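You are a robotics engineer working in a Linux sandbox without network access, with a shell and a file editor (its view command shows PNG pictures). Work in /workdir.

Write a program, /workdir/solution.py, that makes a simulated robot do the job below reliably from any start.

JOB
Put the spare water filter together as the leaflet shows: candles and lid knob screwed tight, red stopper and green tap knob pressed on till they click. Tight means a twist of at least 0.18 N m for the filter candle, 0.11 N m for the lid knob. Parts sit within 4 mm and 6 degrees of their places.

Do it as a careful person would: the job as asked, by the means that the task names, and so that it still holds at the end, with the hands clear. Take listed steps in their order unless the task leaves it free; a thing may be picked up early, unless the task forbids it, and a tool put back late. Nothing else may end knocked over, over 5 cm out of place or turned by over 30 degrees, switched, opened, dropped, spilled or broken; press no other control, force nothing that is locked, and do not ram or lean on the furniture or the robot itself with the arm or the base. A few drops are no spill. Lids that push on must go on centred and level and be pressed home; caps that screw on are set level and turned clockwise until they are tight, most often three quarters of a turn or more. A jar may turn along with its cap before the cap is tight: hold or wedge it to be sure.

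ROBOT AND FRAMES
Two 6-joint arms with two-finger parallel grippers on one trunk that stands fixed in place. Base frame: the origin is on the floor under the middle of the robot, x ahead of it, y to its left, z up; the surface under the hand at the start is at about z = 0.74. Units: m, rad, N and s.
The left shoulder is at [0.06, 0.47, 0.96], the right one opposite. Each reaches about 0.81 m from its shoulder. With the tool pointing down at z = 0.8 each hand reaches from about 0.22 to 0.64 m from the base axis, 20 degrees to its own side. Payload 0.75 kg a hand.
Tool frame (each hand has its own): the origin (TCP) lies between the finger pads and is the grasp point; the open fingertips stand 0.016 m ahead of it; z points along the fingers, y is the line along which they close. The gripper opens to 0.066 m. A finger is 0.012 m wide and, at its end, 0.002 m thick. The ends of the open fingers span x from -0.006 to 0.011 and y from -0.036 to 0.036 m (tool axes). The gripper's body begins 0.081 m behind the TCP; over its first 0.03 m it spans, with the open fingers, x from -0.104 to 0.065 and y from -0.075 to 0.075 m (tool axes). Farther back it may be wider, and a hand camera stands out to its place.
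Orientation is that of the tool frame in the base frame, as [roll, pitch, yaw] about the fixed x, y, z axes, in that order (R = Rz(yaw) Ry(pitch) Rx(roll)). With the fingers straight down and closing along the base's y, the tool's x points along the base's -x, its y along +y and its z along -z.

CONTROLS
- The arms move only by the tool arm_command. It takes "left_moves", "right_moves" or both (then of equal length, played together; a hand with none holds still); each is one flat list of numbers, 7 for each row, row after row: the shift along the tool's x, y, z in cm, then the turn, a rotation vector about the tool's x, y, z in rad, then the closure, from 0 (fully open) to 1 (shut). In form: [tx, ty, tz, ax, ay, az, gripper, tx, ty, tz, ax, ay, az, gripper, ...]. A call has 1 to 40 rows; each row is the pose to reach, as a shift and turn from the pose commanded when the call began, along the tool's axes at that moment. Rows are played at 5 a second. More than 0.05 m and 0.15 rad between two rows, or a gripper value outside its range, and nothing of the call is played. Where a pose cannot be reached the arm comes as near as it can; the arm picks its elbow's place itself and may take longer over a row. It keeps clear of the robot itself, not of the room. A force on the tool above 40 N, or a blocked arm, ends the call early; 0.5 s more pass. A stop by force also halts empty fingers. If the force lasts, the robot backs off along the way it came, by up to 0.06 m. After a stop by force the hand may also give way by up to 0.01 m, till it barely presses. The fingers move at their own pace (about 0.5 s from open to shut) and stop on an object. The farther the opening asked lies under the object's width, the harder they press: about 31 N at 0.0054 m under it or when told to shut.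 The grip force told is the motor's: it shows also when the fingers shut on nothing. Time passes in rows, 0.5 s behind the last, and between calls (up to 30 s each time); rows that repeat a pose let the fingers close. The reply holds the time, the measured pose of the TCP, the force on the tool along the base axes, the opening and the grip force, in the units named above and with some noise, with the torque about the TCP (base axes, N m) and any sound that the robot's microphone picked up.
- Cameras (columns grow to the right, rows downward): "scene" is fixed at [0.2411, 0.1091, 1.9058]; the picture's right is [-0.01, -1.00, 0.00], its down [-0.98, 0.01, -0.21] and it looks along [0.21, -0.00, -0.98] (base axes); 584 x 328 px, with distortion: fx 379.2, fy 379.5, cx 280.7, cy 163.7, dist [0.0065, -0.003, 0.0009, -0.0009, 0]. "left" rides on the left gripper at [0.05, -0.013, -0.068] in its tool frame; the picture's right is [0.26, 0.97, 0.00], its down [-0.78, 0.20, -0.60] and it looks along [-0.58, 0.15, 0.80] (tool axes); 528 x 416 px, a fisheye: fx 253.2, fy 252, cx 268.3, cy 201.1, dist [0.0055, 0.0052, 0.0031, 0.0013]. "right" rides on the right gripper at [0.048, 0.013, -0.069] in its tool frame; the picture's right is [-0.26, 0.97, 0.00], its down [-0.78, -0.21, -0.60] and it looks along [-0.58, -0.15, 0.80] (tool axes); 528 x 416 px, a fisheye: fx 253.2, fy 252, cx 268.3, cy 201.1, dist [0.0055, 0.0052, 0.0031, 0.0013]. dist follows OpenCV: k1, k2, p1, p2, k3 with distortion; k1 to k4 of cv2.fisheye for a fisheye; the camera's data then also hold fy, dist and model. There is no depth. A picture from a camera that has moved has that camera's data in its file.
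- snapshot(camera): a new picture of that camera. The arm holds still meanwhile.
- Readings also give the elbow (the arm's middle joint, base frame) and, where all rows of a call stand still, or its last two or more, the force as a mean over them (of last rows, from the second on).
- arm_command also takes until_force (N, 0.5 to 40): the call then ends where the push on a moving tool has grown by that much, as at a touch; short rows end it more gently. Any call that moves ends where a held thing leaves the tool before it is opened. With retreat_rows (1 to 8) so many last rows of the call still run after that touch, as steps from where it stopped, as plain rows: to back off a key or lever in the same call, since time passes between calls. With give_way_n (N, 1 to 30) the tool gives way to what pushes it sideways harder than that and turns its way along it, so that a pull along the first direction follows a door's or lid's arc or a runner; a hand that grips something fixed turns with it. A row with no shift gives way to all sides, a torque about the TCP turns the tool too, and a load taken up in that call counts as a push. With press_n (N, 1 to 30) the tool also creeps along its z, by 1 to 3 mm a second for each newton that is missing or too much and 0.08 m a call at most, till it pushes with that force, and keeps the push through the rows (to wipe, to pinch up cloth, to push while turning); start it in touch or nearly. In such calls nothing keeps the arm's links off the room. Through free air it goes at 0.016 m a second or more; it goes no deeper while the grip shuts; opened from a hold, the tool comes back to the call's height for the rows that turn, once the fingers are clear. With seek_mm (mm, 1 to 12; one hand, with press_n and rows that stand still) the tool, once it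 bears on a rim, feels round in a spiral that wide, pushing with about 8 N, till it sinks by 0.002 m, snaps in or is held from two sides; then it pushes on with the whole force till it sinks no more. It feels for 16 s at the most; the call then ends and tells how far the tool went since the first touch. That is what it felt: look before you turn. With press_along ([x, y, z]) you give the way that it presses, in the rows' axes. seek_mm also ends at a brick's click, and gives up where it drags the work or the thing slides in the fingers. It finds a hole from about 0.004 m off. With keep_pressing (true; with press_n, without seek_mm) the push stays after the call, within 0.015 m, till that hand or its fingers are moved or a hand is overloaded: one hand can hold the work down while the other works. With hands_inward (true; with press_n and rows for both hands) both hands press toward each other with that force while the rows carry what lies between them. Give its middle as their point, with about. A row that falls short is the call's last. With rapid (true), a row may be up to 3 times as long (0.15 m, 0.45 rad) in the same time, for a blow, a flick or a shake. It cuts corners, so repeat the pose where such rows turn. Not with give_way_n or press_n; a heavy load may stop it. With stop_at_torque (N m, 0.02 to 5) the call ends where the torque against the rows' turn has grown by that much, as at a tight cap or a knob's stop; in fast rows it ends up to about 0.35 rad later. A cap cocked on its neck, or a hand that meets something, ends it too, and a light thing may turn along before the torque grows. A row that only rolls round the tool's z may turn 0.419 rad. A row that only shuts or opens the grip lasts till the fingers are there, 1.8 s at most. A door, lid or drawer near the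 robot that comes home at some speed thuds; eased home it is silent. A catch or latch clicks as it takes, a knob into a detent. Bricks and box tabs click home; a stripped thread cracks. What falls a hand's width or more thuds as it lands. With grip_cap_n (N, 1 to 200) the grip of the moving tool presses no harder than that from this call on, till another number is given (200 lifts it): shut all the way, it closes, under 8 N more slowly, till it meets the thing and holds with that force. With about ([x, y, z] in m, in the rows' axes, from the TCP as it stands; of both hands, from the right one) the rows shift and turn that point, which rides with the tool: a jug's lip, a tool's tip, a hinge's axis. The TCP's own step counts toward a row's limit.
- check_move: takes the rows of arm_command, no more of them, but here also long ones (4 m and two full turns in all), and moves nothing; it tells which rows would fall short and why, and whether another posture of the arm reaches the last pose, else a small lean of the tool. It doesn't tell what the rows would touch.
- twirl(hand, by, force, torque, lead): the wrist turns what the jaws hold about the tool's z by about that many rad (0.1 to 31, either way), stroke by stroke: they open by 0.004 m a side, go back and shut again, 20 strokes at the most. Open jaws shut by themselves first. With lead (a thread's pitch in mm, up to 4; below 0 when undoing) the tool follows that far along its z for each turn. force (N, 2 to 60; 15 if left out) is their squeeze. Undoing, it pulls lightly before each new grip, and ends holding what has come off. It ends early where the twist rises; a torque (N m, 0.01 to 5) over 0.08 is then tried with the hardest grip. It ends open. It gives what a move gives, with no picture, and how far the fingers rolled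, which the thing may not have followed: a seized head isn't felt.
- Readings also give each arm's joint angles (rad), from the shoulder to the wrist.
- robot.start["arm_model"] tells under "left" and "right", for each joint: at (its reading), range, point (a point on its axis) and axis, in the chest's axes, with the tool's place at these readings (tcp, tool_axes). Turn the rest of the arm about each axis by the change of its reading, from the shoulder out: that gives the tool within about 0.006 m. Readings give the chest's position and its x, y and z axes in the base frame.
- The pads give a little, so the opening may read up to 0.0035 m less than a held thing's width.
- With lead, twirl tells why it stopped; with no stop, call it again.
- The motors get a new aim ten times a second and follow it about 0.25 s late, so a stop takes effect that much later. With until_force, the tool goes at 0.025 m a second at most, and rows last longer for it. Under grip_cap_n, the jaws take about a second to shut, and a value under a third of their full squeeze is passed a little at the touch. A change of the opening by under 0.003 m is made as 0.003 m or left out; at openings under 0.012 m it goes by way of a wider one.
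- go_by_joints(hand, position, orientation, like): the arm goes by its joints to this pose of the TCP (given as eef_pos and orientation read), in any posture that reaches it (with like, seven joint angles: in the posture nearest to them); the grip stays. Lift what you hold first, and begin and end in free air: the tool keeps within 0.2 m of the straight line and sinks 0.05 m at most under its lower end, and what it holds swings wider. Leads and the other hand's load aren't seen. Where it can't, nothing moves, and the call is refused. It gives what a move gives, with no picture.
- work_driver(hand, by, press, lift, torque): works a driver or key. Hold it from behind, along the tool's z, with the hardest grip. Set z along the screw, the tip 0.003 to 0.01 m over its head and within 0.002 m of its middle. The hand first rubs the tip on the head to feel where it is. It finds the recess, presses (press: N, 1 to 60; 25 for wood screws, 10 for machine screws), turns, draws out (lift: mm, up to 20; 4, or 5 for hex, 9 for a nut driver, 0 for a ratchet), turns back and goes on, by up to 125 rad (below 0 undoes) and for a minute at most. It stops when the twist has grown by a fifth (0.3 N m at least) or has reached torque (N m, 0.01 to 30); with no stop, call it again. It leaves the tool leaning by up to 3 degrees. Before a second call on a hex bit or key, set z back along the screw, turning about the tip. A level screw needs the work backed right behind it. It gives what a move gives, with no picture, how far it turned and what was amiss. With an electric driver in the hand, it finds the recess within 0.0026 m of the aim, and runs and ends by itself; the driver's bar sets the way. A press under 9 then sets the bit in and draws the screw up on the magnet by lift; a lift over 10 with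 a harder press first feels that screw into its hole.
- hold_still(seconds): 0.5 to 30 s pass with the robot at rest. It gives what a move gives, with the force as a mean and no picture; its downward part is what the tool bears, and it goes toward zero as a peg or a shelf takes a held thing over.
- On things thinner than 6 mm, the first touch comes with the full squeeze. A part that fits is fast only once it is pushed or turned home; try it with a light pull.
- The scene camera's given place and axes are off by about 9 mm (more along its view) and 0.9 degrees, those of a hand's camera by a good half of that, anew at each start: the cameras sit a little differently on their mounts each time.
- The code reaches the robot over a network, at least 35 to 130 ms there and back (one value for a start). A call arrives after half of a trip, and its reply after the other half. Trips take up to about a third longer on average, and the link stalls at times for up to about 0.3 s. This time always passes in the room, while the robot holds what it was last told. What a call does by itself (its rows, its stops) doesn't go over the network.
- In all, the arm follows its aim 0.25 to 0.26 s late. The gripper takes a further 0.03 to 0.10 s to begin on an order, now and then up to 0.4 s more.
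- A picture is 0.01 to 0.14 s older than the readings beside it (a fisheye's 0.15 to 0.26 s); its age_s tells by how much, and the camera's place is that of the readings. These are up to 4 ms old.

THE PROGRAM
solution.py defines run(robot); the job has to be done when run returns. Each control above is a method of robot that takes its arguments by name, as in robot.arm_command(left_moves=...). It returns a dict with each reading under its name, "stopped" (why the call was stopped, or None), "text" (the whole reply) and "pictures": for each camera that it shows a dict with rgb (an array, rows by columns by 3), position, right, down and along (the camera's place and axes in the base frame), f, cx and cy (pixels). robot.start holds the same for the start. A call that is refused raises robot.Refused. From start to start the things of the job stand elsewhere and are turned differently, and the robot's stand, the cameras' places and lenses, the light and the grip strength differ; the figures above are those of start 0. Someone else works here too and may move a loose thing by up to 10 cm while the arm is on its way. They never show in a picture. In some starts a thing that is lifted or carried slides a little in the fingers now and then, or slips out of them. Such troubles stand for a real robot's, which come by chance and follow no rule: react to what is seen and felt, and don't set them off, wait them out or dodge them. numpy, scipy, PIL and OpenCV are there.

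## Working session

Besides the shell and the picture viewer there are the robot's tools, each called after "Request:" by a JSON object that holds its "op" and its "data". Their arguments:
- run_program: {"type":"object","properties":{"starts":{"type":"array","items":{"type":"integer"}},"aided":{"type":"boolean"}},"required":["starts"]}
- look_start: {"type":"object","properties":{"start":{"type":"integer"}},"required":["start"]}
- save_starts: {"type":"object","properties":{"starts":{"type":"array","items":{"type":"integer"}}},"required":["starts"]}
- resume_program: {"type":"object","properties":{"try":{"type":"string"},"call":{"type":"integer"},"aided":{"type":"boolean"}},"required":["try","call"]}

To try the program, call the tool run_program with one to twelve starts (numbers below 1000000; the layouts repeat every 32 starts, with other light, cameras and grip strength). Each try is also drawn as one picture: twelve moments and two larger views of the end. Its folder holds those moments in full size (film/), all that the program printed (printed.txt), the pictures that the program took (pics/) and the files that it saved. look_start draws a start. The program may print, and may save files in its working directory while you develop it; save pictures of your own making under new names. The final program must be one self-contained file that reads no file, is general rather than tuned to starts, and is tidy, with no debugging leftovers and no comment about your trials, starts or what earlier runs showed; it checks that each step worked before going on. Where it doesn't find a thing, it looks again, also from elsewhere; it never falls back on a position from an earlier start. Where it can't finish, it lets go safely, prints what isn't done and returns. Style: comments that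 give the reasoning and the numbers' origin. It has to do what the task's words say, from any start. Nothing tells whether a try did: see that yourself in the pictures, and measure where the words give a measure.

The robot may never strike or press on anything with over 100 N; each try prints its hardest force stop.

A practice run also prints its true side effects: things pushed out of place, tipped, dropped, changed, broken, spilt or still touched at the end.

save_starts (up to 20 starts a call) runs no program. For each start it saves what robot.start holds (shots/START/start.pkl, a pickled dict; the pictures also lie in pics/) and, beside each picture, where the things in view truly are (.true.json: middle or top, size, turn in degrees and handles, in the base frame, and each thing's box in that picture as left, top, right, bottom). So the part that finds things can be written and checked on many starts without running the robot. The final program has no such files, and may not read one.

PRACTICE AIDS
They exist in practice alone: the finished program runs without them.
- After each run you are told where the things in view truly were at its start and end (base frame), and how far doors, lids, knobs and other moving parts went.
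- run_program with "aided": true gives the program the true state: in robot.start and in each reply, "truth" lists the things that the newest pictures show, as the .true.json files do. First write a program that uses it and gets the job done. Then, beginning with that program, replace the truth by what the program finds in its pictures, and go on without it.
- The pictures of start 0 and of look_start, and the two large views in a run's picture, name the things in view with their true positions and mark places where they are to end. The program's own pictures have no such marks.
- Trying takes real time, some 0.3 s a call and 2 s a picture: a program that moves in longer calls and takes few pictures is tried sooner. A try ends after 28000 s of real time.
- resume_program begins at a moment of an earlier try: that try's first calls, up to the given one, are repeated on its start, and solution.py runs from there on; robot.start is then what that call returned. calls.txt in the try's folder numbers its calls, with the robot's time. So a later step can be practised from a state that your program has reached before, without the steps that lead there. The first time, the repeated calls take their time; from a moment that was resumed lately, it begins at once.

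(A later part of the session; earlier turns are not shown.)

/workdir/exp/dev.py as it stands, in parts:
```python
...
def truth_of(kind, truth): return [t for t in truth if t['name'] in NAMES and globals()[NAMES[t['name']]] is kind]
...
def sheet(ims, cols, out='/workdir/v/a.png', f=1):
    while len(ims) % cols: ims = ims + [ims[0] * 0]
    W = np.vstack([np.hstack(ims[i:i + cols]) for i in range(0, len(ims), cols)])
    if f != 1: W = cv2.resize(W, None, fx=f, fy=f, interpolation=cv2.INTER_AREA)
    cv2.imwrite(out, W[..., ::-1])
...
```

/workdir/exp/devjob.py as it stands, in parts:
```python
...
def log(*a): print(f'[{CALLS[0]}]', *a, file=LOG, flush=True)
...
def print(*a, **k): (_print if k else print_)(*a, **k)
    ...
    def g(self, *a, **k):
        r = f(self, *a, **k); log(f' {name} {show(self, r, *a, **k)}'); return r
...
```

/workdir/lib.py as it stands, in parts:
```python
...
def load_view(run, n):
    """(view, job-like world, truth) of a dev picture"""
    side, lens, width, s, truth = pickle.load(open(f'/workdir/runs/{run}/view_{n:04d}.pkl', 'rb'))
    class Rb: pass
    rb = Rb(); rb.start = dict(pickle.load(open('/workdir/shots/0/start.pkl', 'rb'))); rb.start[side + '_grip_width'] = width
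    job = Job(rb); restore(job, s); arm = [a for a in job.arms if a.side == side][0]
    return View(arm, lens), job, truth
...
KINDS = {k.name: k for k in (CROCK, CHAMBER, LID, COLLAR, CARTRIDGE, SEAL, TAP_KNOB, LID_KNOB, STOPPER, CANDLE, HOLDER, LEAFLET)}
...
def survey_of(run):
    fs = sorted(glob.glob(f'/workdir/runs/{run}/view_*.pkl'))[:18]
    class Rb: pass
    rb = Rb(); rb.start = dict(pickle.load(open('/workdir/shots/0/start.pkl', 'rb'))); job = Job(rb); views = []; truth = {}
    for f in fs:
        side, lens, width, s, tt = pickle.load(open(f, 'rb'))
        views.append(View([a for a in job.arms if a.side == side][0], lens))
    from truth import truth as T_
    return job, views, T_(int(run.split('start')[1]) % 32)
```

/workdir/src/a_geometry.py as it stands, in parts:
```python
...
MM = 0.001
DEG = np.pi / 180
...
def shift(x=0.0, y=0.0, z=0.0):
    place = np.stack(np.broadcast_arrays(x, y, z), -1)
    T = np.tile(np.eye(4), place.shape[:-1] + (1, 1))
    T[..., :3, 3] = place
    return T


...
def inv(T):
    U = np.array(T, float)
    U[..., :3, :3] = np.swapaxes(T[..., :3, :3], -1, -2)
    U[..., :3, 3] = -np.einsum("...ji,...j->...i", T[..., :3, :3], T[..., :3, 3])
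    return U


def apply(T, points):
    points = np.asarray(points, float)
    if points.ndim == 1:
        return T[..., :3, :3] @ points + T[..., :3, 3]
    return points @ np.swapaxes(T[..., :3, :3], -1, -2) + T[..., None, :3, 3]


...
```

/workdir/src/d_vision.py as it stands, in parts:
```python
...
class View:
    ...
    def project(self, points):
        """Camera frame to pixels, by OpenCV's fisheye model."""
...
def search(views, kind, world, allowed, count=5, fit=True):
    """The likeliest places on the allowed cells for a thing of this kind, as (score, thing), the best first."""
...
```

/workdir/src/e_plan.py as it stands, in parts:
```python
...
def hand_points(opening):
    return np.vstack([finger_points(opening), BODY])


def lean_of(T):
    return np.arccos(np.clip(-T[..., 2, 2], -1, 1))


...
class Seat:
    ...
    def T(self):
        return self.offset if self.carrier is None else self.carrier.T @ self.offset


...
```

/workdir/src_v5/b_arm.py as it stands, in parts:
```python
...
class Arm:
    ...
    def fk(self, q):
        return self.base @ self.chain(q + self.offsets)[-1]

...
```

```bash
cd /workdir && awk -F'[][]' '$2>=470 && $2<=1210' runs/031_start109/log.txt | grep -v "  lower\| close \|>> arm_command {'until" | cut -c1-200
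```

```text
[475]  grasp cartridge width 42.2 tool miss [ 0.7  0.1 -0.6]
[478]   saw held cartridge 2.3 1.3 0.5 tilt 1/1 score 0.94 n 111 moved 1.3/0.4
[479]    >> arm_command {} stops so far: 2, the hardest at 43 N | stopped in row 6 (left hand): the held thing left the tool
[479]    MOVED mineral cartridge [0.469 0.316 0.802] [0.57  0.344 0.762] hands [0.19 0.96]
[479]    MOVED filter collar [0.544 0.169 0.75 ] [0.548 0.153 0.75 ] hands [0.25 0.79]
[479] MISHAP the left arm was stopped: stopped in row 6 (left hand): the held thing left the tool; the commanded pose is now the measured one; trying again
[480]    MOVED mineral cartridge [0.57  0.344 0.762] [0.614 0.44  0.762] hands [0.24 1.06]
[481]    MOVED mineral cartridge [0.614 0.44  0.762] [0.67  0.56  0.762] hands [0.36 1.18]
[482]    MOVED mineral cartridge [0.67  0.56  0.762] [0.674 0.57  0.762] hands [0.39 1.19]
[547]  find_again cartridge 6.1 2.1 -0.2 tilt 90/90
[549]  next_move cartridge left pinch lean 15 cost 1.9 from [0.679 0.567] -> None [0.631 0.487 0.762]
[556]   saw cartridge 5.8 0.4 0.4 tilt 90/90 score 0.78 n 97 moved 1.8/1.5
[568]  grasp cartridge width 43.3 tool miss [-3.4 -0.4  0. ]
[571]   saw held cartridge 4.4 0.4 1.2 tilt 90/90 score 0.70 n 124 moved 1.1/1.1
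[577]   saw held cartridge 4.9 0.9 1.9 tilt 91/90 score 0.85 n 123 moved 0.4/1.1
[584]  let_go cartridge 4.7 1.1 -0.2 tilt 90/90 
[584]  next_move cartridge left lean 45 cost 8.3 from [0.602 0.46 ] -> None [0.58 0.48 0.74]
[591]   saw cartridge 5.3 1.4 1.1 tilt 90/90 score 0.87 n 120 moved 1.5/0.3
[601]  grasp cartridge width 42.2 tool miss [ 2.4 -1.  -0.2]
[604]   saw held cartridge 4.5 2.0 1.4 tilt 91/90 score 0.89 n 120 moved 1.0/1.5
[611]   saw held cartridge 4.5 0.4 0.7 tilt 1/1 score 0.93 n 120 moved 1.1/0.9
[618]  let_go cartridge 5.6 -0.4 0.0 
[618]  next_move cartridge left lean 10 cost 0.7 from [0.581 0.482] -> crock [ 0.35  -0.078  0.761]
[631]   saw crock 0.2 1.9 -0.9 yaw -0.4 score 0.76 n 172 moved 0.4/0.6
[640]   saw cartridge 5.2 0.3 -0.4 score 0.92 n 100 moved 0.8/0.7
[647]  grasp cartridge width 42.2 tool miss [-0.9 -0.4 -0.6]
[650]   saw held cartridge 4.6 1.8 -0.9 tilt 1/1 score 0.91 n 102 moved 0.9/1.0
[656]   saw held cartridge 1.0 1.7 -0.4 tilt 1/1 score 0.74 n 102 moved 1.1/0.5
[656]   saw crock -0.2 2.2 -0.6 yaw -0.3 score 0.55 n 66 moved 0.6/0.1
[672]  let_go cartridge -0.3 1.7 -0.6 cartridge in crock: -0.4 0.0 60.0 tilt 0 yaw -75/-93
[682]   saw crock -0.1 2.2 -1.0 yaw -0.5 score 0.69 n 237 moved 0.4/0.1
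[682]   saw cartridge 0.6 2.4 0.4 score 0.62 n 135 moved 1.7/1.3
[682]  misfit cartridge [-1.5  1.1  1.4] tilt 1.3 yaw -120.0 | cartridge in crock: -0.4 0.0 60.0 tilt 0 yaw -75/-93
[682] STACK [351. -75.] -93.0 t0 | cartridge -0 0 60 | knob -0 -120 66
[682] CHECKPOINT 3 t=913 real=989 in calls=706 cpu=81 mem=609
[682] STEP put the collar on
[682]  next_move collar left lean 0 cost 0.4 from [0.546 0.165] -> crock [ 0.35  -0.078  0.851]
[690]   saw crock 0.3 2.0 -1.6 yaw -0.5 score 0.71 n 226 moved 0.7/0.2
[697]   saw collar 4.0 1.6 -0.6 score 0.78 n 96 moved 15.9/0.2
[704]  grasp collar width 14.1 tool miss [-1.6  0.5  0.1]
[707]   saw held collar 2.2 1.2 -0.7 tilt 1/1 score 0.80 n 50 moved 4.2/0.2
[713]   saw held collar 0.2 2.5 0.8 score 0.81 n 49 moved 1.5/1.4
[713]   saw crock 0.4 1.7 -1.1 yaw -0.6 score 0.49 n 14 moved 0.6/0.1
[736]  let_go collar 1.2 1.2 -1.2 collar in crock: -0.3 -1.0 122.0 tilt 0 yaw 79/-93
[747]   saw crock 0.1 2.3 -1.1 yaw -0.2 score 0.59 n 101 moved 0.6/0.5
[747]   saw collar 0.2 2.0 -0.5 score 0.82 n 383 moved 0.9/0.0
[747]  misfit collar [ 0.  -0.7  0.6] tilt 0.0 yaw 90.0 | collar in crock: -0.3 -1.0 122.0 tilt 0 yaw 79/-93
[747] STACK [351. -75.] -93.0 t0 | cartridge -0 0 60 | collar -0 -1 122 | knob -0 -120 66
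[747] CHECKPOINT 4 t=988 real=1050 in calls=763 cpu=84 mem=609
[747] STEP put the upper chamber on
[756]   saw upper chamber -0.7 -1.6 0.8 yaw -5.6 score 0.95 n 186 moved 0.8/0.2
[756]  next_move upper chamber right lean 0 cost 0.4 from [ 0.627 -0.278] -> collar [ 0.349 -0.078  0.861]
[765]   saw collar 0.0 0.8 0.4 score 0.76 n 395 moved 1.4/0.5
[771]   saw upper chamber -0.1 -1.7 0.3 yaw 0.1 score 0.82 n 174 moved 0.8/0.3
[788]  grasp upper chamber width 2.6 tool miss [-0.5  0.6 -0.2]
[791]   saw held upper chamber -0.2 -0.6 1.8 yaw -0.1 tilt 3/2 score 0.57 n 108 moved 1.1/1.7
[792]    >> arm_command {} stops so far: 2, the hardest at 43 N | stopped in row 7 (right hand): the held thing left the tool
[792]    MOVED upper chamber [ 0.624 -0.274  0.805] [ 0.574 -0.396  0.795] hands [1.   0.17]
[792]    MOVED filter candle [ 0.452 -0.366  0.757] [ 0.437 -0.367  0.757] hands [0.95 0.24]
[796] DEVSLIP upper chamber [ 0.5416 -0.2503  0.9517]
[796] MISHAP dev slip; trying again
[810]  find_again upper chamber 0.3 -0.8 -7.4 yaw -1.9 tilt 0/7
[817]   saw upper chamber 1.6 -0.0 -6.9 yaw -3.5 tilt 0/7 score 0.55 n 204 moved 1.6/1.6
[817]  next_move upper chamber right lean 0 cost 0.4 from [ 0.575 -0.4  ] -> collar [ 0.349 -0.079  0.862]
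[825]   saw collar 0.3 1.1 0.3 score 0.82 n 395 moved 0.4/0.5
[833]   saw upper chamber 1.3 -0.5 -4.9 yaw 129.3 tilt 1/7 score 0.35 n 81 moved 1.8/1.2
[843]  grasp upper chamber width 3.7 tool miss [-2.7 -1.7  0.3]
[846]   saw held upper chamber -0.3 0.9 -8.8 yaw 128.0 tilt 3/6 score 0.29 n 72 moved 2.1/3.7
[853]   saw held upper chamber -0.5 1.7 -8.0 yaw 128.2 tilt 1/5 score 0.31 n 71 moved 1.0/0.4
[853]   saw collar 0.3 1.1 0.3 score -0.15 n 0 moved 0.0/0.0
[866] MISHAP nothing is under the upper chamber; trying again
[870]   saw held upper chamber -0.6 1.4 -7.3 yaw 127.8 tilt 1/5 score 0.34 n 71 moved 2.0/0.3
[876]   saw held upper chamber 0.2 1.9 -6.2 yaw 126.6 tilt 0/5 score 0.34 n 71 moved 2.9/1.3
[882]  let_go upper chamber -0.6 1.9 0.5 yaw 128.0 
[882]  next_move upper chamber right lean 0 cost 0.4 from [ 0.521 -0.099] -> collar [ 0.349 -0.079  0.862]
[892]   saw collar 0.4 1.0 0.2 score 0.79 n 378 moved 0.9/0.2
[897]   saw upper chamber -0.8 0.2 1.3 yaw 132.4 score 0.63 n 81 moved 1.9/4.4
[904]  grasp upper chamber width 2.6 tool miss [ 0.  -0.8 -1.5]
[907]   saw held upper chamber -0.5 1.9 2.3 yaw 129.8 tilt 2/2 score 0.44 n 72 moved 4.4/1.0
[912]   saw held upper chamber -1.2 -0.2 1.9 yaw 129.6 tilt 1/3 score 0.46 n 73 moved 0.7/0.4
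[912]   saw collar 0.4 1.0 0.2 score -0.15 n 0 moved 0.0/0.0
[936]  let_go upper chamber -1.1 -0.0 0.5 yaw 128.9 upper chamber in collar: 1.0 0.2 57.0 tilt 0 yaw 138/79
[950]   saw collar -0.1 0.8 0.2 score 0.52 n 27 moved 0.5/0.0
[950]   saw upper chamber 0.6 0.6 0.6 yaw 134.9 score 0.77 n 268 moved 1.5/6.0
[950]  misfit upper chamber [-0.9  0.6  0.1] tilt 0.7 yaw 5.9 | upper chamber in collar: 1.0 0.2 57.0 tilt 0 yaw 138/79
[950] STACK [351. -75.] -93.0 t0 | cartridge -0 0 60 | collar -1 -0 122 | chamber -2 -0 169 y-129 | knob -0 -120 66
[950] CHECKPOINT 5 t=1233 real=1295 in calls=995 cpu=94 mem=609
[950] STEP line the upper chamber up
[961]   saw crock 0.4 1.8 0.2 yaw -0.2 score 0.70 n 270 moved 1.4/0.5
[969]   saw upper chamber 1.1 1.2 1.2 yaw 136.1 score 0.78 n 313 moved 2.0/1.3
[969]  off_centre upper chamber [-2.1  1.5] 7.3 | upper chamber in crock: -2.4 -0.1 169.0 tilt 0 yaw 138/-93
[974]   saw upper chamber 0.7 1.4 1.2 yaw 135.8 score 0.61 n 78 moved 0.6/0.4
[981]  grasp upper chamber width 2.6 tool miss [-1.  -0.4 -0.9]
[986]  haul upper chamber 1.0 2.7 1.2 yaw 137.1
[996]   saw crock 0.4 1.7 0.8 yaw -0.3 score 0.64 n 277 moved 0.2/0.3
[1003]   saw upper chamber 0.1 1.1 1.0 yaw 135.2 score 0.78 n 322 moved 1.5/1.8
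[1003]  off_centre upper chamber [ 1.9 -0.3] -2.6 | upper chamber in crock: 1.7 -0.9 169.0 tilt 0 yaw 129/-93
[1003] STACK [351. -75.] -93.0 t0 | cartridge -0 0 60 | collar 1 -1 122 | chamber 2 -1 169 y-138 | knob -0 -120 66
[1003] CHECKPOINT 6 t=1297 real=1371 in calls=1067 cpu=99 mem=609
[1003] STEP press the stopper in
[1003]  next_move stopper right lean 7 cost 12.7 from [ 0.47  -0.309] -> None [ 0.568 -0.312  0.752]
[1008]   saw stopper -0.3 -0.0 -0.5 tilt 97/97 score 0.74 n 66 moved 0.7/1.0
[1016]  grasp stopper width 12.6 tool miss [-1.1 -0.9 -1.2]
[1019]   saw held stopper -1.3 0.5 0.2 tilt 96/97 score 0.57 n 79 moved 1.4/0.6
[1027]   saw held stopper -1.4 -0.4 -1.8 tilt 95/98 score 0.51 n 76 moved 2.5/1.9
[1037]  let_go stopper -1.3 -0.5 0.6 tilt 97/97 
[1037]  next_move stopper right lean 47 cost 9.3 from [ 0.569 -0.331] -> holder [ 0.368 -0.328  0.75 ]
[1049]   saw holder -1.6 0.1 0.3 yaw -0.8 score 0.97 n 96 moved 2.3/0.6
[1056]   saw stopper -0.8 -0.3 0.1 tilt 97/97 score 0.81 n 71 moved 0.7/0.5
[1069]  grasp stopper width 12.6 tool miss [-1.8  0.6  0.9]
[1072]   saw held stopper -0.9 0.9 1.1 tilt 95/97 score 0.56 n 20 moved 1.8/2.9
[1078]   saw held stopper -0.5 1.3 -0.4 tilt 0/3 score 0.55 n 20 moved 0.5/0.4
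[1078]   saw holder -1.5 0.3 0.3 yaw -0.8 score 0.83 n 32 moved 0.3/0.1
[1095]  let_go stopper -0.7 1.3 -0.1 stopper in holder: -61.0 0.1 31.0 tilt 0 yaw 152/-89
[1095]  next_move stopper right lean 5 cost 0.2 from [ 0.365 -0.328] -> upper chamber [ 0.385 -0.084  0.866]
[1106]   saw upper chamber 0.1 0.7 0.9 yaw 135.0 score 0.66 n 294 moved 0.4/0.3
[1114]   saw stopper 0.1 0.7 -0.4 score 0.64 n 51 moved 1.1/0.4
[1125]  grasp stopper width 12.6 tool miss [-1.5 -1.7 -0.9]
[1128]   saw held stopper -0.0 1.0 -1.7 tilt 1/1 score 0.63 n 22 moved 1.2/0.1
[1134]   saw held stopper -0.3 1.7 -1.5 tilt 1/1 score 0.63 n 22 moved 2.3/0.7
[1134]   slide accepted stopper -0.3 1.7 -1.5 tilt 1/1
[1134]   saw upper chamber 0.3 1.0 1.0 yaw 135.0 score 0.59 n 81 moved 0.3/0.1
[1165] MISHAP the stopper did not click; trying again
[1169]   saw held stopper -1.9 2.3 -5.7 tilt 2/3 score 0.53 n 18 moved 2.3/0.9
[1169]   slide accepted stopper -1.9 2.3 -5.7 tilt 2/3
[1174]   saw held stopper 0.1 2.8 -4.8 tilt 0/1 score 0.62 n 19 moved 1.6/0.5
[1174]   saw holder -0.5 1.1 0.2 yaw -2.0 score 0.60 n 22 moved 1.6/0.2
[1183] MISHAP nothing is under the stopper; trying again
[1187]   saw held stopper -0.5 2.6 -4.5 tilt 1/3 score 0.64 n 18 moved 1.3/0.3
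[1190]   saw held stopper -0.0 2.5 -4.6 tilt 0/1 score 0.54 n 18 moved 1.6/0.4
[1190]   saw holder 1.5 5.1 0.2 yaw -3.0 score 0.06 n 21 moved 0.0/0.0
[1205] MISHAP nothing is under the stopper; trying again
[1209]   saw held stopper 0.3 3.4 -5.2 tilt 2/2 score 0.68 n 18 moved 0.9/0.3
```

```bash
cd /workdir && awk -F'[][]' '$2>=1209' runs/031_start109/log.txt | grep -v "  lower\|>> arm_command {'until" | cut -c1-200 | head -70
```

```text
[1209]   saw held stopper 0.3 3.4 -5.2 tilt 2/2 score 0.68 n 18 moved 0.9/0.3
[1214]   saw held stopper 0.6 2.9 -5.4 tilt 0/2 score 0.54 n 18 moved 0.9/0.3
[1214]   saw holder 0.5 6.1 0.2 yaw -3.0 score 0.06 n 21 moved 0.0/0.0
[1235]  let_go stopper 5.5 11.1 -3.2 tilt 0/26 stopper in holder: -57.2 -2.0 34.0 tilt 26 yaw 140/-87
[1295]  next_move stopper right lean 5 cost 0.2 from [ 0.364 -0.329] -> upper chamber [ 0.385 -0.085  0.866]
[1302]   saw upper chamber 0.8 0.7 0.2 yaw 134.9 score 0.74 n 202 moved 0.9/0.6
[1310]   saw stopper -1.3 1.6 -2.8 tilt 0/26 score 0.46 n 52 moved 11.7/0.1
[1317]  close stopper w 12.6 relax moved [0.1 0.  0. ] close moved [ 0.2 -0.5  0. ] F -1
[1317]  grasp stopper width 12.6 tool miss [-1.1 -1.6  0. ]
[1320]   saw held stopper -0.2 5.6 -2.9 tilt 1/23 score 0.11 n 18 moved 3.6/0.1
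[1326]   saw held stopper -3.3 2.0 -2.6 tilt 1/24 score 0.03 n 16 moved 0.0/0.0
[1326]   saw upper chamber 1.0 0.3 0.7 yaw 134.9 score 0.74 n 122 moved 0.6/0.1
[1360] MISHAP the stopper did not click; trying again
[1364]   saw held stopper -3.3 1.0 -4.5 tilt 1/31 score -0.12 n 13 moved 0.0/0.0
[1370]   saw held stopper -1.1 4.6 -4.3 tilt 0/30 score -0.03 n 16 moved 0.0/0.0
[1370]   saw holder 3.5 6.1 0.2 yaw -4.0 score -0.07 n 22 moved 0.0/0.0
[1386]  let_go stopper -4.5 21.1 5.8 tilt 0/98 stopper in holder: -46.3 11.3 25.0 tilt 98 yaw -160/-86
[1386]  next_move stopper right lean 5 cost 0.2 from [ 0.364 -0.329] -> upper chamber [ 0.385 -0.086  0.866]
[1398]   saw upper chamber 0.5 0.7 0.8 yaw 134.3 score 0.65 n 289 moved 0.6/1.7
[1406]   saw stopper -1.9 14.2 5.6 tilt 0/98 score 0.27 n 52 moved 7.3/0.1
[1416]  close stopper w 35.9 relax moved [-0.   0.2 -0. ] close moved [0.  2.  3.7] F -1
[1416] MISHAP the fingers did not close on the stopper; trying again
[1419]  next_move stopper right lean 5 cost 0.2 from [ 0.367 -0.336] -> upper chamber [ 0.385 -0.086  0.866]
[1433]   saw upper chamber 0.6 0.5 0.7 yaw 134.4 score 0.66 n 289 moved 0.3/0.2
[1440]   saw stopper -2.7 8.2 5.0 tilt 0/98 score 0.51 n 52 moved 9.2/0.1
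[1453]  close stopper w 35.9 relax moved [ 0.6 -0.7 -0.2] close moved [0.1 0.4 3.5] F -0
[1453] MISHAP the fingers did not close on the stopper; trying again
[1456]  next_move stopper right lean 5 cost 0.2 from [ 0.371 -0.344] -> upper chamber [ 0.385 -0.086  0.866]
[1467]   saw upper chamber 0.5 0.6 0.4 yaw 135.2 score 0.72 n 201 moved 0.2/0.8
[1473]   saw stopper -47.7 -7.8 21.0 tilt 0/98 score -0.13 n 52 moved 0.0/0.0
[1485]   saw stopper -5.9 -8.6 20.7 tilt 0/98 score 0.24 n 106 moved 2.0/0.1
[1485]  find_again stopper -5.9 -8.6 20.7 tilt 0/98
[1485] MISHAP the stopper was not where it had been; trying again
[1487]  next_move stopper right lean 5 cost 0.2 from [ 0.413 -0.345] -> upper chamber [ 0.385 -0.086  0.866]
[1494]   saw upper chamber 0.5 0.4 0.4 yaw 134.6 score 0.73 n 205 moved 0.2/0.6
[1502]   saw stopper 1.0 -1.7 19.8 tilt 0/98 score 0.29 n 51 moved 9.8/0.3
[1512]  close stopper w 35.9 relax moved [-0.3 -0.6  0. ] close moved [-0.4 -1.1  0.1] F 1
[1512] MISHAP the fingers did not close on the stopper; trying again
[1512] FAILED Traceback (most recent call last):
```

```bash
cd /workdir && awk -F'[][]' '$2>=285 && $2<=440' runs/031_start116/log.txt | grep -v "  lower\|>> arm_command {'until" | cut -c1-200 | head -50; echo; awk -F'[][]' '$2>=205 && $2<=400' runs/031_start119/log.txt | grep -v "  lower\|>> arm_command {'until" | cut -c1-200 | head -50
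```

```text
[285]  close cartridge w 42.0 relax moved [-0.4  0.1 -0. ] close moved [ 0.3  0.4 -0.1] F 1
[285]  grasp cartridge width 42.0 tool miss [-0.4  1.4 -0.3]
[288]   saw held cartridge -0.5 0.3 -0.4 tilt 1/1 score 0.93 n 99 moved 1.2/0.2
[291]    >> arm_command {} heard: thud, thud
[291]    MOVED mineral cartridge [0.352 0.203 0.933] [0.499 0.067 0.762] hands [0.29 0.7 ]
[293] DEVSLIP cartridge [0.355  0.2063 0.9638]
[293] MISHAP dev slip; trying again
[308]  find_again cartridge 0.5 -0.9 -0.3 tilt 90/90
[308]  next_move cartridge left pinch lean 0 cost 1.5 from [0.502 0.069] -> None [0.426 0.1   0.762]
[315]   saw cartridge -0.2 0.5 2.1 tilt 90/90 score 0.87 n 108 moved 2.8/0.2
[323]  close cartridge w 43.0 relax moved [-0.2  0.2  0. ] close moved [-0.3  0.1  0.1] F 0
[323]  grasp cartridge width 43.0 tool miss [ 0.2  0.2 -2.1]
[326]   saw held cartridge -0.4 0.6 1.0 tilt 90/89 score 0.80 n 127 moved 0.8/0.4
[333]   saw held cartridge -0.4 0.4 2.0 tilt 90/89 score 0.81 n 127 moved 0.2/0.2
[339]  let_go cartridge -0.5 0.1 -0.2 tilt 90/90 
[339]  next_move cartridge left lean 45 cost 7.9 from [0.387 0.101] -> None [0.34 0.04 0.74]
[346]   saw cartridge -3.7 0.5 1.1 tilt 89/90 score 0.94 n 115 moved 3.5/0.7
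[353]  close cartridge w 42.5 relax moved [ 0.8 -0.9  0.7] close moved [ 0.6 -2.2  0.5] F 0
[353]  grasp cartridge width 42.5 tool miss [ 0.6 -2.7 -0.5]
[356]   saw held cartridge -3.6 0.2 0.7 tilt 90/90 score 0.40 n 119 moved 0.9/1.1
[363]   saw held cartridge -1.0 2.2 3.1 tilt 3/178 score 0.75 n 115 moved 6.4/3.0
[363]   slide accepted cartridge -1.0 2.2 3.1 tilt 3/178
[368]  let_go cartridge: no truth 
[368]  next_move cartridge right lean 0 cost 0.2 from [0.339 0.039] -> crock [ 0.331 -0.089  0.762]
[377]   saw crock: no truth score 0.79 n 145 moved 1.2/1.6
[386]   saw cartridge: no truth score 0.89 n 104 moved 5.2/0.5
[396]  close cartridge w 43.0 relax moved [-0.2  0.1  1.1] close moved [ 0.5  0.6 -0.1] F 1
[396]  grasp cartridge width 43.0 tool miss [-0.  -0.2 -0.2]
[399]   saw held cartridge -1.0 -0.4 3.4 tilt 1/179 score 0.79 n 107 moved 0.2/0.2
[406]   saw held cartridge -0.1 -0.4 4.1 tilt 2/179 score 0.74 n 107 moved 0.3/0.1
[406]   saw crock 0.3 -1.6 -1.2 yaw -0.5 tilt 2/0 score 0.80 n 68 moved 0.5/0.1

[207]  close tap knob w 22.7 relax moved [-0.2 -0.  -0.2] close moved [-0.5 -0.2 -0.6] F 4
[207]  grasp tap knob width 22.7 tool miss [-1.4 -0.2 -1. ]
[210]   saw held tap knob 1.5 -0.7 0.4 tilt 1/1 score 0.79 n 28 moved 1.0/0.0
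[213]    >> arm_command {} heard: thud
[213]    MOVED tap knob [ 0.437 -0.474  0.88 ] [ 0.374 -0.535  0.752] hands [1.09 0.16]
[215] DEVSLIP tap knob [ 0.438  -0.4747  0.8887]
[215] MISHAP dev slip; trying again
[227]  find_again tap knob -1.0 -1.7 -2.4 tilt 0/90
[227]  next_move tap knob right lean 0 cost 0.3 from [ 0.373 -0.537] -> crock [ 0.22  -0.056  0.795]
[236]   saw crock -0.9 0.4 -0.3 yaw -0.1 score 0.65 n 291 moved 0.1/0.2
[243]   saw tap knob 1.3 0.1 -2.7 tilt 0/90 score 0.49 n 42 moved 2.9/0.1
[251]  close tap knob w 19.1 relax moved [-1.3  0.  -0.1] close moved [1.  0.2 0. ] F 0
[251]  grasp tap knob width 19.1 tool miss [-2.2  1.2 -0.1]
[254]   saw held tap knob -6.8 1.6 -2.5 tilt 1/89 score -0.11 n 23 moved 0.0/0.0
[262]   saw held tap knob -8.6 -2.9 -3.8 tilt 0/89 score -0.11 n 22 moved 0.0/0.0
[262]   saw crock -0.9 -0.1 -0.3 yaw -0.2 score 0.52 n 91 moved 0.5/0.1
[377] MISHAP the tap knob did not click; trying again
[381]   saw held tap knob -8.1 -1.5 3.8 tilt 2/89 score 0.12 n 22 moved 6.9/0.1
[387]    >> arm_command {} stops so far: 1, the hardest at 43 N | stopped in row 1 (right hand): the force on the tool passed its limit at 43 N (the readings are from after the stop)
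[389]   saw held tap knob -8.8 -4.4 -3.4 tilt 2/88 score -0.09 n 22 moved 0.0/0.0
[390] MISHAP something is under the tap knob; trying again
[394]   saw held tap knob -8.7 -3.9 -4.1 tilt 0/89 score -0.09 n 23 moved 0.0/0.0
```

```bash
cd /workdir && cat > exp/v1.py <<'E'
from lib import *
import sys
ims=[]
for spec in sys.argv[1:]:
    run,n,k,name=spec.split(':'); name=name.replace('_',' ')
    ns=[int(f[-8:-4]) for f in sorted(glob.glob(f'runs/{run}/view_*.pkl')) if int(f[-8:-4])<=int(n)][-int(k):]
    for i in ns:
        v,job,tt=load_view(run,i); ts=truth_of(KINDS[name],tt or [])
        if not ts: print('no truth',i); continue
        p=v.project(apply(inv(v.camera),np.array(ts[0]['centre']))[None])[0]
        H=70; im=np.pad(v.lens['rgb'],((H,H),(H,H),(0,0))); x,y=np.clip(p,0,[527,415]).astype(int)
        im=cv2.resize(im[y:y+2*H,x:x+2*H],None,fx=2.5,fy=2.5,interpolation=cv2.INTER_CUBIC)
        ims.append((255*(im/255)**0.7).astype(np.uint8))
sheet(ims,4)
E
python3 exp/v1.py 031_start116:308:3:cartridge 031_start116:386:1:cartridge 031_start119:227:3:tap_knob 031_start119:243:1:tap_knob 030_start112:101:3:tap_knob 031_start116:968:1:cartridge
```

```text
no truth 386
```

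View /workdir/v/a.png

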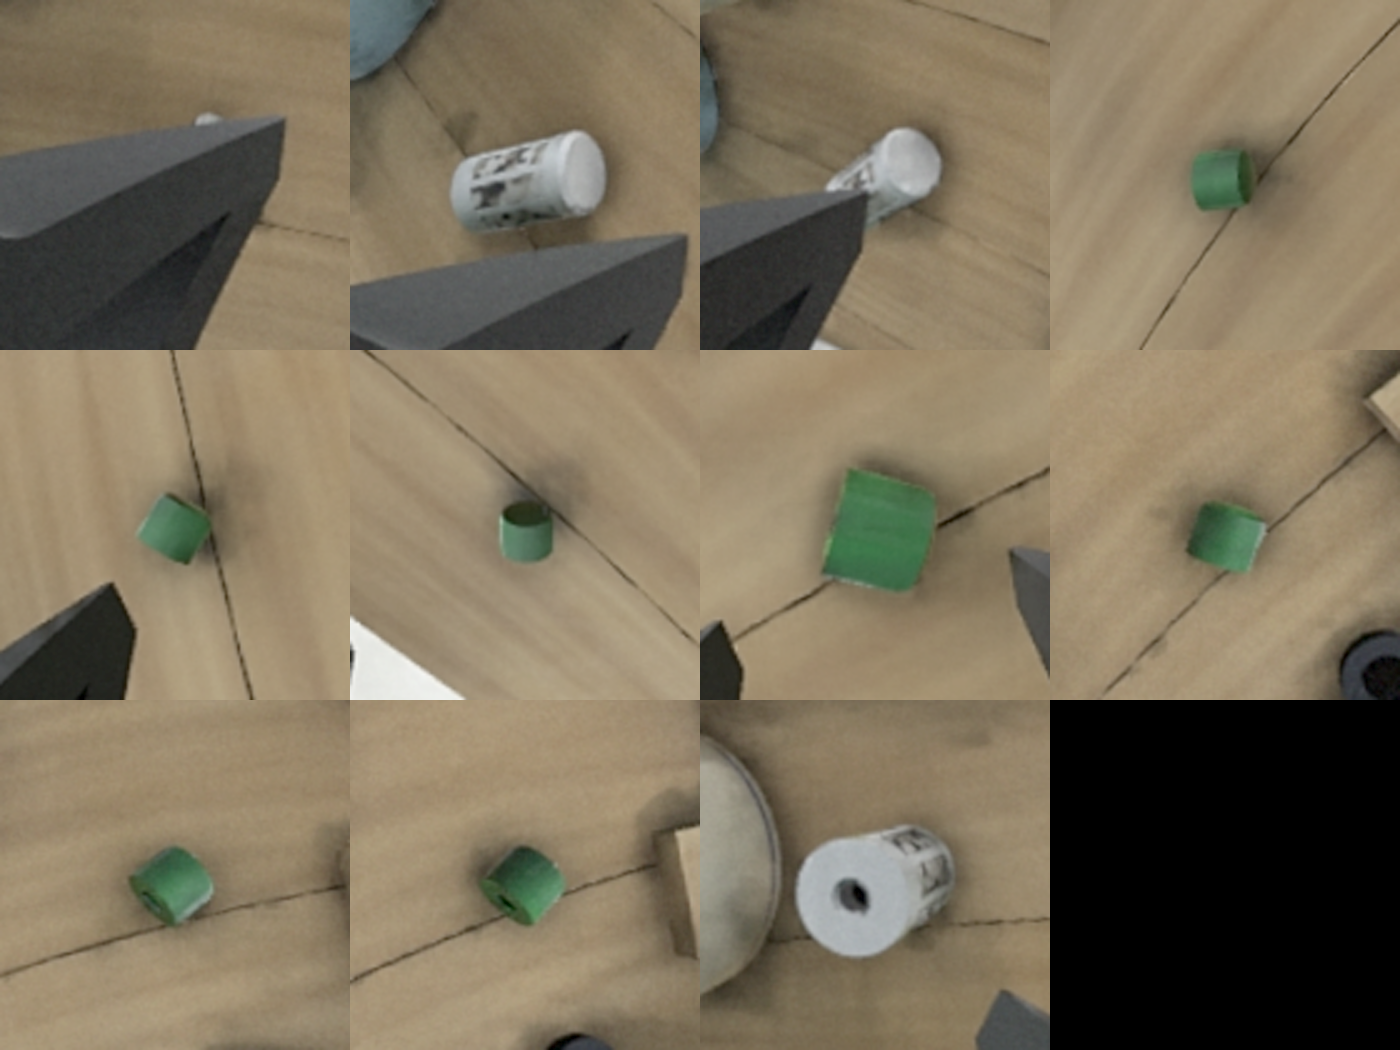

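```bash
cd /workdir && s(){ echo "== $1"; awk -F'[][]' -v a=$2 -v b=$3 '$2>=a && $2<=b' runs/031_start$1/log.txt | grep -v ">> arm_command {'until\|   turn " | cut -c1-180; }; s 123 200 262 | tail -16; s 112 318 352 | tail -9; s 114 690 735 | head -12; s 106 700 760 | head -16; s 117 196 230 | head; s 120 66 100 | head -9
```

```text
== 123
[204]  lower -0.9 F 1
[206]  close tap knob w 22.9 relax moved [ 0.1 -0.   0.1] close moved [ 0.4 -0.4 -0.2] F 0
[206]  grasp tap knob width 22.9 tool miss [ 0.2 -0.6 -1.1]
[209]   saw held tap knob -0.0 1.1 -1.6 score 0.57 n 32 moved 0.5/0.1
[216]   saw held tap knob 1.6 1.5 -1.2 tilt 0/1 score 0.73 n 32 moved 0.2/0.1
[216]   saw crock 0.7 2.2 -0.3 yaw -0.6 score 0.62 n 163 moved 0.3/0.1
[238]  lower 5.7 F 5 held tap knob 1.1 2.8 -1.5 tilt 1/1 | tap knob in crock: -0.2 -120.3 67.0 tilt 1 yaw -56/-85
[241]    >> arm_command {} right hand out of reach, approached as far as the arm can: row 3 (row 3: the arm would meet the robot's body; short by 0.003 m and 0.0 rad)
[243]    >> arm_command {} right hand out of reach, approached as far as the arm can: row 3 (row 3: the arm would meet the robot's body; short by 0.003 m and 0.0 rad)
[252]    >> arm_command {} right hand out of reach, approached as far as the arm can: row 1 (row 1: the arm would meet the robot's body; short by 0.003 m and 0.0 rad)
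[252] MISHAP the tap knob did not click; trying again
[256]   saw held tap knob 1.9 2.4 -0.4 tilt 5/5 score 0.77 n 31 moved 0.6/0.1
[261]   saw held tap knob 0.6 -0.5 -3.6 score 0.53 n 31 moved 2.5/0.2
== 112
[337]  lower 5.2 F 4 held cartridge 0.4 -1.0 0.2 | cartridge in crock: -0.1 0.0 60.0 tilt 0 yaw -111/-88
[340]  let_go cartridge -1.9 0.1 -0.0 cartridge in crock: -0.1 1.0 60.0 tilt 0 yaw -111/-88
[350]   saw crock -0.8 -0.2 -0.6 yaw 0.3 score 0.89 n 309 moved 0.5/0.2
[350]   saw cartridge 0.2 0.0 -0.9 tilt 3/0 score 0.65 n 128 moved 2.1/2.8
[350]  misfit cartridge [-0.4  3.9 -0.4] tilt 2.8 yaw -140.0 | cartridge in crock: -0.1 1.0 60.0 tilt 0 yaw -111/-88
[350] MISHAP the cartridge sits askew; trying again
[352]  next_move cartridge right lean 3 cost 0.2 from [ 0.346 -0.083] -> crock [ 0.344 -0.083  0.762]
== 114
[691]   saw upper chamber -1.2 -0.6 1.2 yaw -0.8 score 0.81 n 293 moved 0.6/0.1
[700]   saw seal -1.5 -1.9 0.7 score 0.61 n 73 moved 0.9/0.2
[708]  lower -1.1 F 1
[711]  close seal w 23.0 relax moved [-0.5 -0.2  0.6] close moved [2.5 0.7 3.1] F -1
[711] MISHAP the fingers did not close on the seal; trying again
[714]  next_move seal right lean 0 cost 1.7 from [ 0.642 -0.374] -> upper chamber [ 0.335 -0.054  0.866]
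[727]   saw upper chamber -1.1 -0.8 1.2 yaw -0.7 score 0.80 n 278 moved 0.2/0.2
== 106
[705]  lower 4.6 F 9 held seal -1.3 -1.2 0.5 | seal in upper chamber: -29.5 -11.8 8.0 tilt 0 yaw -30/81
[708]  let_go seal -2.0 -1.0 0.9 seal in upper chamber: -29.4 -12.8 8.0 tilt 0 yaw -29/81
[722]   saw upper chamber -1.8 -0.3 1.4 yaw 1.1 score 0.56 n 267 moved 0.2/0.2
[722]   saw seal -2.0 -0.0 1.0 score 0.35 n 101 moved 0.7/0.0
[722] STACK [322. -79.] 81.0 t0 | cartridge -1 -1 60 | collar -0 1 122 | chamber -0 2 169 y0 | seal -30 -10 130 | knob -0 -120 66 | stopper 0 38 146
[722] CHECKPOINT 8 t=967 real=1030 in calls=754 cpu=71 mem=405
[722] STEP put the second seal on
[722]  next_move seal right lean 10 cost 6.3 from [ 0.688 -0.444] -> None [ 0.6  -0.44  0.74]
[733]   saw seal 1.7 0.3 2.2 score 0.61 n 70 moved 2.5/0.1
[738]  lower -0.8 F 1
[740]  close seal w 6.5 relax moved [1.5 0.2 2.9] close moved [ 1.4 -2.5  1.2] F 2
[740]  grasp seal width 6.5 tool miss [ 1.  -0.8  3.3]
[741]    >> arm_command {} stopped in row 3 (right hand): the held thing left the tool
[743] MISHAP the seal slipped out of the fingers; trying again
== 117
[199]   saw tap knob -59.9 -32.7 -0.7 score -0.14 n 45 moved 0.0/0.0
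[215]  find_again tap knob 0.6 1.2 -0.5
[215] MISHAP the tap knob was not where it had been; trying again
[217]  next_move tap knob right lean 20 cost 1.4 from [ 0.662 -0.279] -> crock [ 0.221 -0.075  0.797]
[225]   saw crock -1.9 -2.1 0.1 yaw 0.6 score 0.75 n 251 moved 0.9/0.3
== 120
[70]   saw seal -32.5 -65.2 -0.1 score -0.15 n 73 moved 0.0/0.0
[83]  find_again seal 0.2 0.5 0.0
[83] MISHAP the seal was not where it had been; trying again
[85]  next_move seal right lean 0 cost 4.7 from [ 0.377 -0.085] -> None [ 0.46 -0.28  0.74]
[91]   saw seal -0.2 0.4 0.8 score 0.60 n 68 moved 0.9/0.2
[100]  lower -0.2 F 2
```

```bash
cd /workdir && grep -c "would meet" runs/02[89]*/log.txt runs/03*/log.txt | grep -v ":0"; grep -h "out of reach" runs/02[89]*/log.txt runs/03*/log.txt | sed 's/.*out of reach//' | cut -c1-150 | sed 's/row [0-9]*//g' | sort | uniq -c | sort -rn | head; cat > /tmp/q.py <<'E'
from lib import *
import re
for run in sorted(glob.glob('runs/031_*')+glob.glob('runs/029_*')):
    L=open(run+'/log.txt').read(); m=re.search(r'\[(\d+)\]   saw held tap knob.*\n\[\d+\]   saw crock',L)
    if not m: continue
    v,job,tt=load_view(run[5:],int(m.group(1))); arm=v.arm; T=arm.fk(v.q); T=shift(z=0.796+0.019-T[2,3])@T
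    P=apply(T,hand_points(0.023)); g=np.maximum(P[:,0]-0.18,P[:,2]-0.84); k=g.argmin()
    print(run[5:],arm.side,T[:3,3].round(3),'x axis',T[:3,0].round(2),'lean',round(lean_of(T)/DEG),'gap',round(g[k]/MM),apply(inv(T),P[k]).round(3),P[k].round(3),'minx',P[:,0].min().round(3),P[P[:,0].argmin()].round(3),'base',arm.base[:3,3].round(3))
E
python3 /tmp/q.py
```

```text
runs/031_start123/log.txt:3
      3 , approached as far as the arm can:  (: the arm would meet the robot's body; short by 0.003 m and 0.0 rad)
029_start100 right [ 0.223 -0.054  0.815] x axis [-0.96  0.28 -0.01] lean 1 gap 14 [ 0.021 -0.034 -0.039] [ 0.194 -0.08   0.854] minx 0.15 [ 0.15  -0.069  0.912] base [-0.002 -0.006 -0.001]
029_start101 right [ 0.228 -0.076  0.815] x axis [-0.95 -0.32  0.01] lean 1 gap 16 [ 0.023  0.034 -0.041] [ 0.195 -0.05   0.856] minx 0.154 [ 0.154 -0.062  0.883] base [-0.002 -0.005 -0.001]
029_start102 right [ 0.235 -0.117  0.815] x axis [ 0.94  0.35 -0.01] lean 1 gap 22 [-0.022 -0.035 -0.047] [ 0.202 -0.091  0.861] minx 0.116 [ 0.116 -0.134  0.907] base [-0.003 -0.001  0.   ]
029_start103 right [ 0.245 -0.091  0.815] x axis [ 0.95 -0.3  -0.  ] lean 0 gap 31 [-0.024  0.036 -0.053] [ 0.211 -0.118  0.868] minx 0.125 [ 0.125 -0.08   0.907] base [-0.008 -0.004 -0.002]
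029_start115 left [ 0.407 -0.028  0.815] x axis [-0.25  0.95 -0.18] lean 10 gap 142 [ 0.028 -0.075 -0.105] [ 0.322 -0.003  0.913] minx 0.322 [ 0.322 -0.003  0.913] base [-0.002  0.004  0.003]
029_start118 right [ 0.229 -0.04   0.815] x axis [ 0.88 -0.48 -0.  ] lean 0 gap 16 [-0.019  0.034 -0.039] [ 0.196 -0.061  0.854] minx 0.114 [ 0.114 -0.006  0.907] base [ 0.003 -0.001  0.001]
029_start97 right [ 0.225 -0.082  0.815] x axis [-0.98 -0.05  0.18] lean 10 gap 26 [ 0.026  0.035 -0.044] [ 0.206 -0.048  0.863] minx 0.17 [ 0.17  -0.049  0.894] base [-0.005 -0.004  0.001]
029_start98 right [ 0.229 -0.066  0.815] x axis [-0.99 -0.13  0.07] lean 4 gap 22 [ 0.026  0.035 -0.044] [ 0.202 -0.035  0.861] minx 0.163 [ 0.163 -0.039  0.888] base [-0.009 -0.001  0.002]
029_start99 right [ 0.414 -0.06   0.815] x axis [-0.93  0.37  0.08] lean 4 gap 165 [ 0.066 -0.036 -0.068] [ 0.345 -0.07   0.888] minx 0.345 [ 0.345 -0.07   0.888] base [-0.007 -0.001  0.001]
031_start106 right [ 0.436 -0.093  0.815] x axis [ 0.88 -0.48  0.  ] lean 0 gap 140 [-0.118  0.025 -0.135] [ 0.32  -0.057  0.95 ] minx 0.32 [ 0.32  -0.057  0.95 ] base [-0.001 -0.002  0.002]
031_start107 right [ 0.215 -0.117  0.815] x axis [ 0.98 -0.16  0.07] lean 4 gap 12 [-0.016  0.031 -0.031] [ 0.192 -0.145  0.845] minx 0.085 [ 0.085 -0.12   0.941] base [-0.006 -0.003  0.002]
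031_start109 right [ 0.226 -0.067  0.815] x axis [-0.96  0.26  0.08] lean 4 gap 18 [ 0.023 -0.034 -0.041] [ 0.198 -0.095  0.858] minx 0.158 [ 0.158 -0.085  0.888] base [-0.013 -0.004  0.   ]
031_start110 right [ 0.23  -0.106  0.815] x axis [-1.    0.09  0.  ] lean 1 gap 21 [ 0.026 -0.035 -0.044] [ 0.201 -0.137  0.86 ] minx 0.161 [ 0.161 -0.135  0.884] base [-0.005 -0.003  0.   ]
031_start112 right [ 0.229 -0.087  0.815] x axis [-0.99 -0.04  0.17] lean 10 gap 28 [ 0.028  0.035 -0.047] [ 0.208 -0.052  0.866] minx 0.174 [ 0.174 -0.053  0.893] base [ 0.001 -0.001  0.002]
031_start114 left [ 0.227 -0.08   0.815] x axis [-0.92  0.39 -0.  ] lean 0 gap 14 [ 0.021 -0.034 -0.039] [ 0.194 -0.104  0.853] minx 0.151 [ 0.151 -0.088  0.912] base [-0.004  0.004 -0.002]
031_start116 right [ 0.227 -0.149  0.815] x axis [-0.94  0.   -0.35] lean 20 gap 7 [ 0.026 -0.035 -0.044] [ 0.187 -0.183  0.847] minx 0.113 [ 0.113 -0.149  1.008] base [ 0.002 -0.001  0.001]
031_start117 right [ 0.222 -0.071  0.815] x axis [-0.12 -0.93  0.35] lean 20 gap 10 [ 0.019  0.031 -0.031] [ 0.19  -0.074  0.85 ] minx 0.147 [ 0.147 -0.06   0.897] base [0.011 0.    0.003]
031_start119 right [ 0.22  -0.055  0.815] x axis [-0.96 -0.28  0.01] lean 1 gap 14 [ 0.019  0.031 -0.031] [ 0.194 -0.031  0.846] minx 0.148 [ 0.148 -0.039  0.884] base [-0.011 -0.004 -0.   ]
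031_start120 right [ 0.231 -0.104  0.815] x axis [-0.99  0.16 -0.  ] lean 0 gap 20 [ 0.026 -0.035 -0.044] [ 0.2   -0.134  0.859] minx 0.159 [ 0.159 -0.129  0.912] base [-0.006 -0.004 -0.001]
031_start121 right [ 0.409 -0.059  0.815] x axis [-0.94  0.35  0.  ] lean 0 gap 155 [ 0.066 -0.036 -0.068] [ 0.335 -0.07   0.883] minx 0.335 [ 0.335 -0.07   0.883] base [-0.003 -0.005 -0.001]
031_start123 right [ 0.22  -0.087  0.815] x axis [-0.94  0.01 -0.35] lean 20 gap 6 [ 0.023 -0.034 -0.041] [ 0.184 -0.122  0.846] minx 0.106 [ 0.106 -0.088  1.008] base [ 0.003 -0.001  0.001]
```

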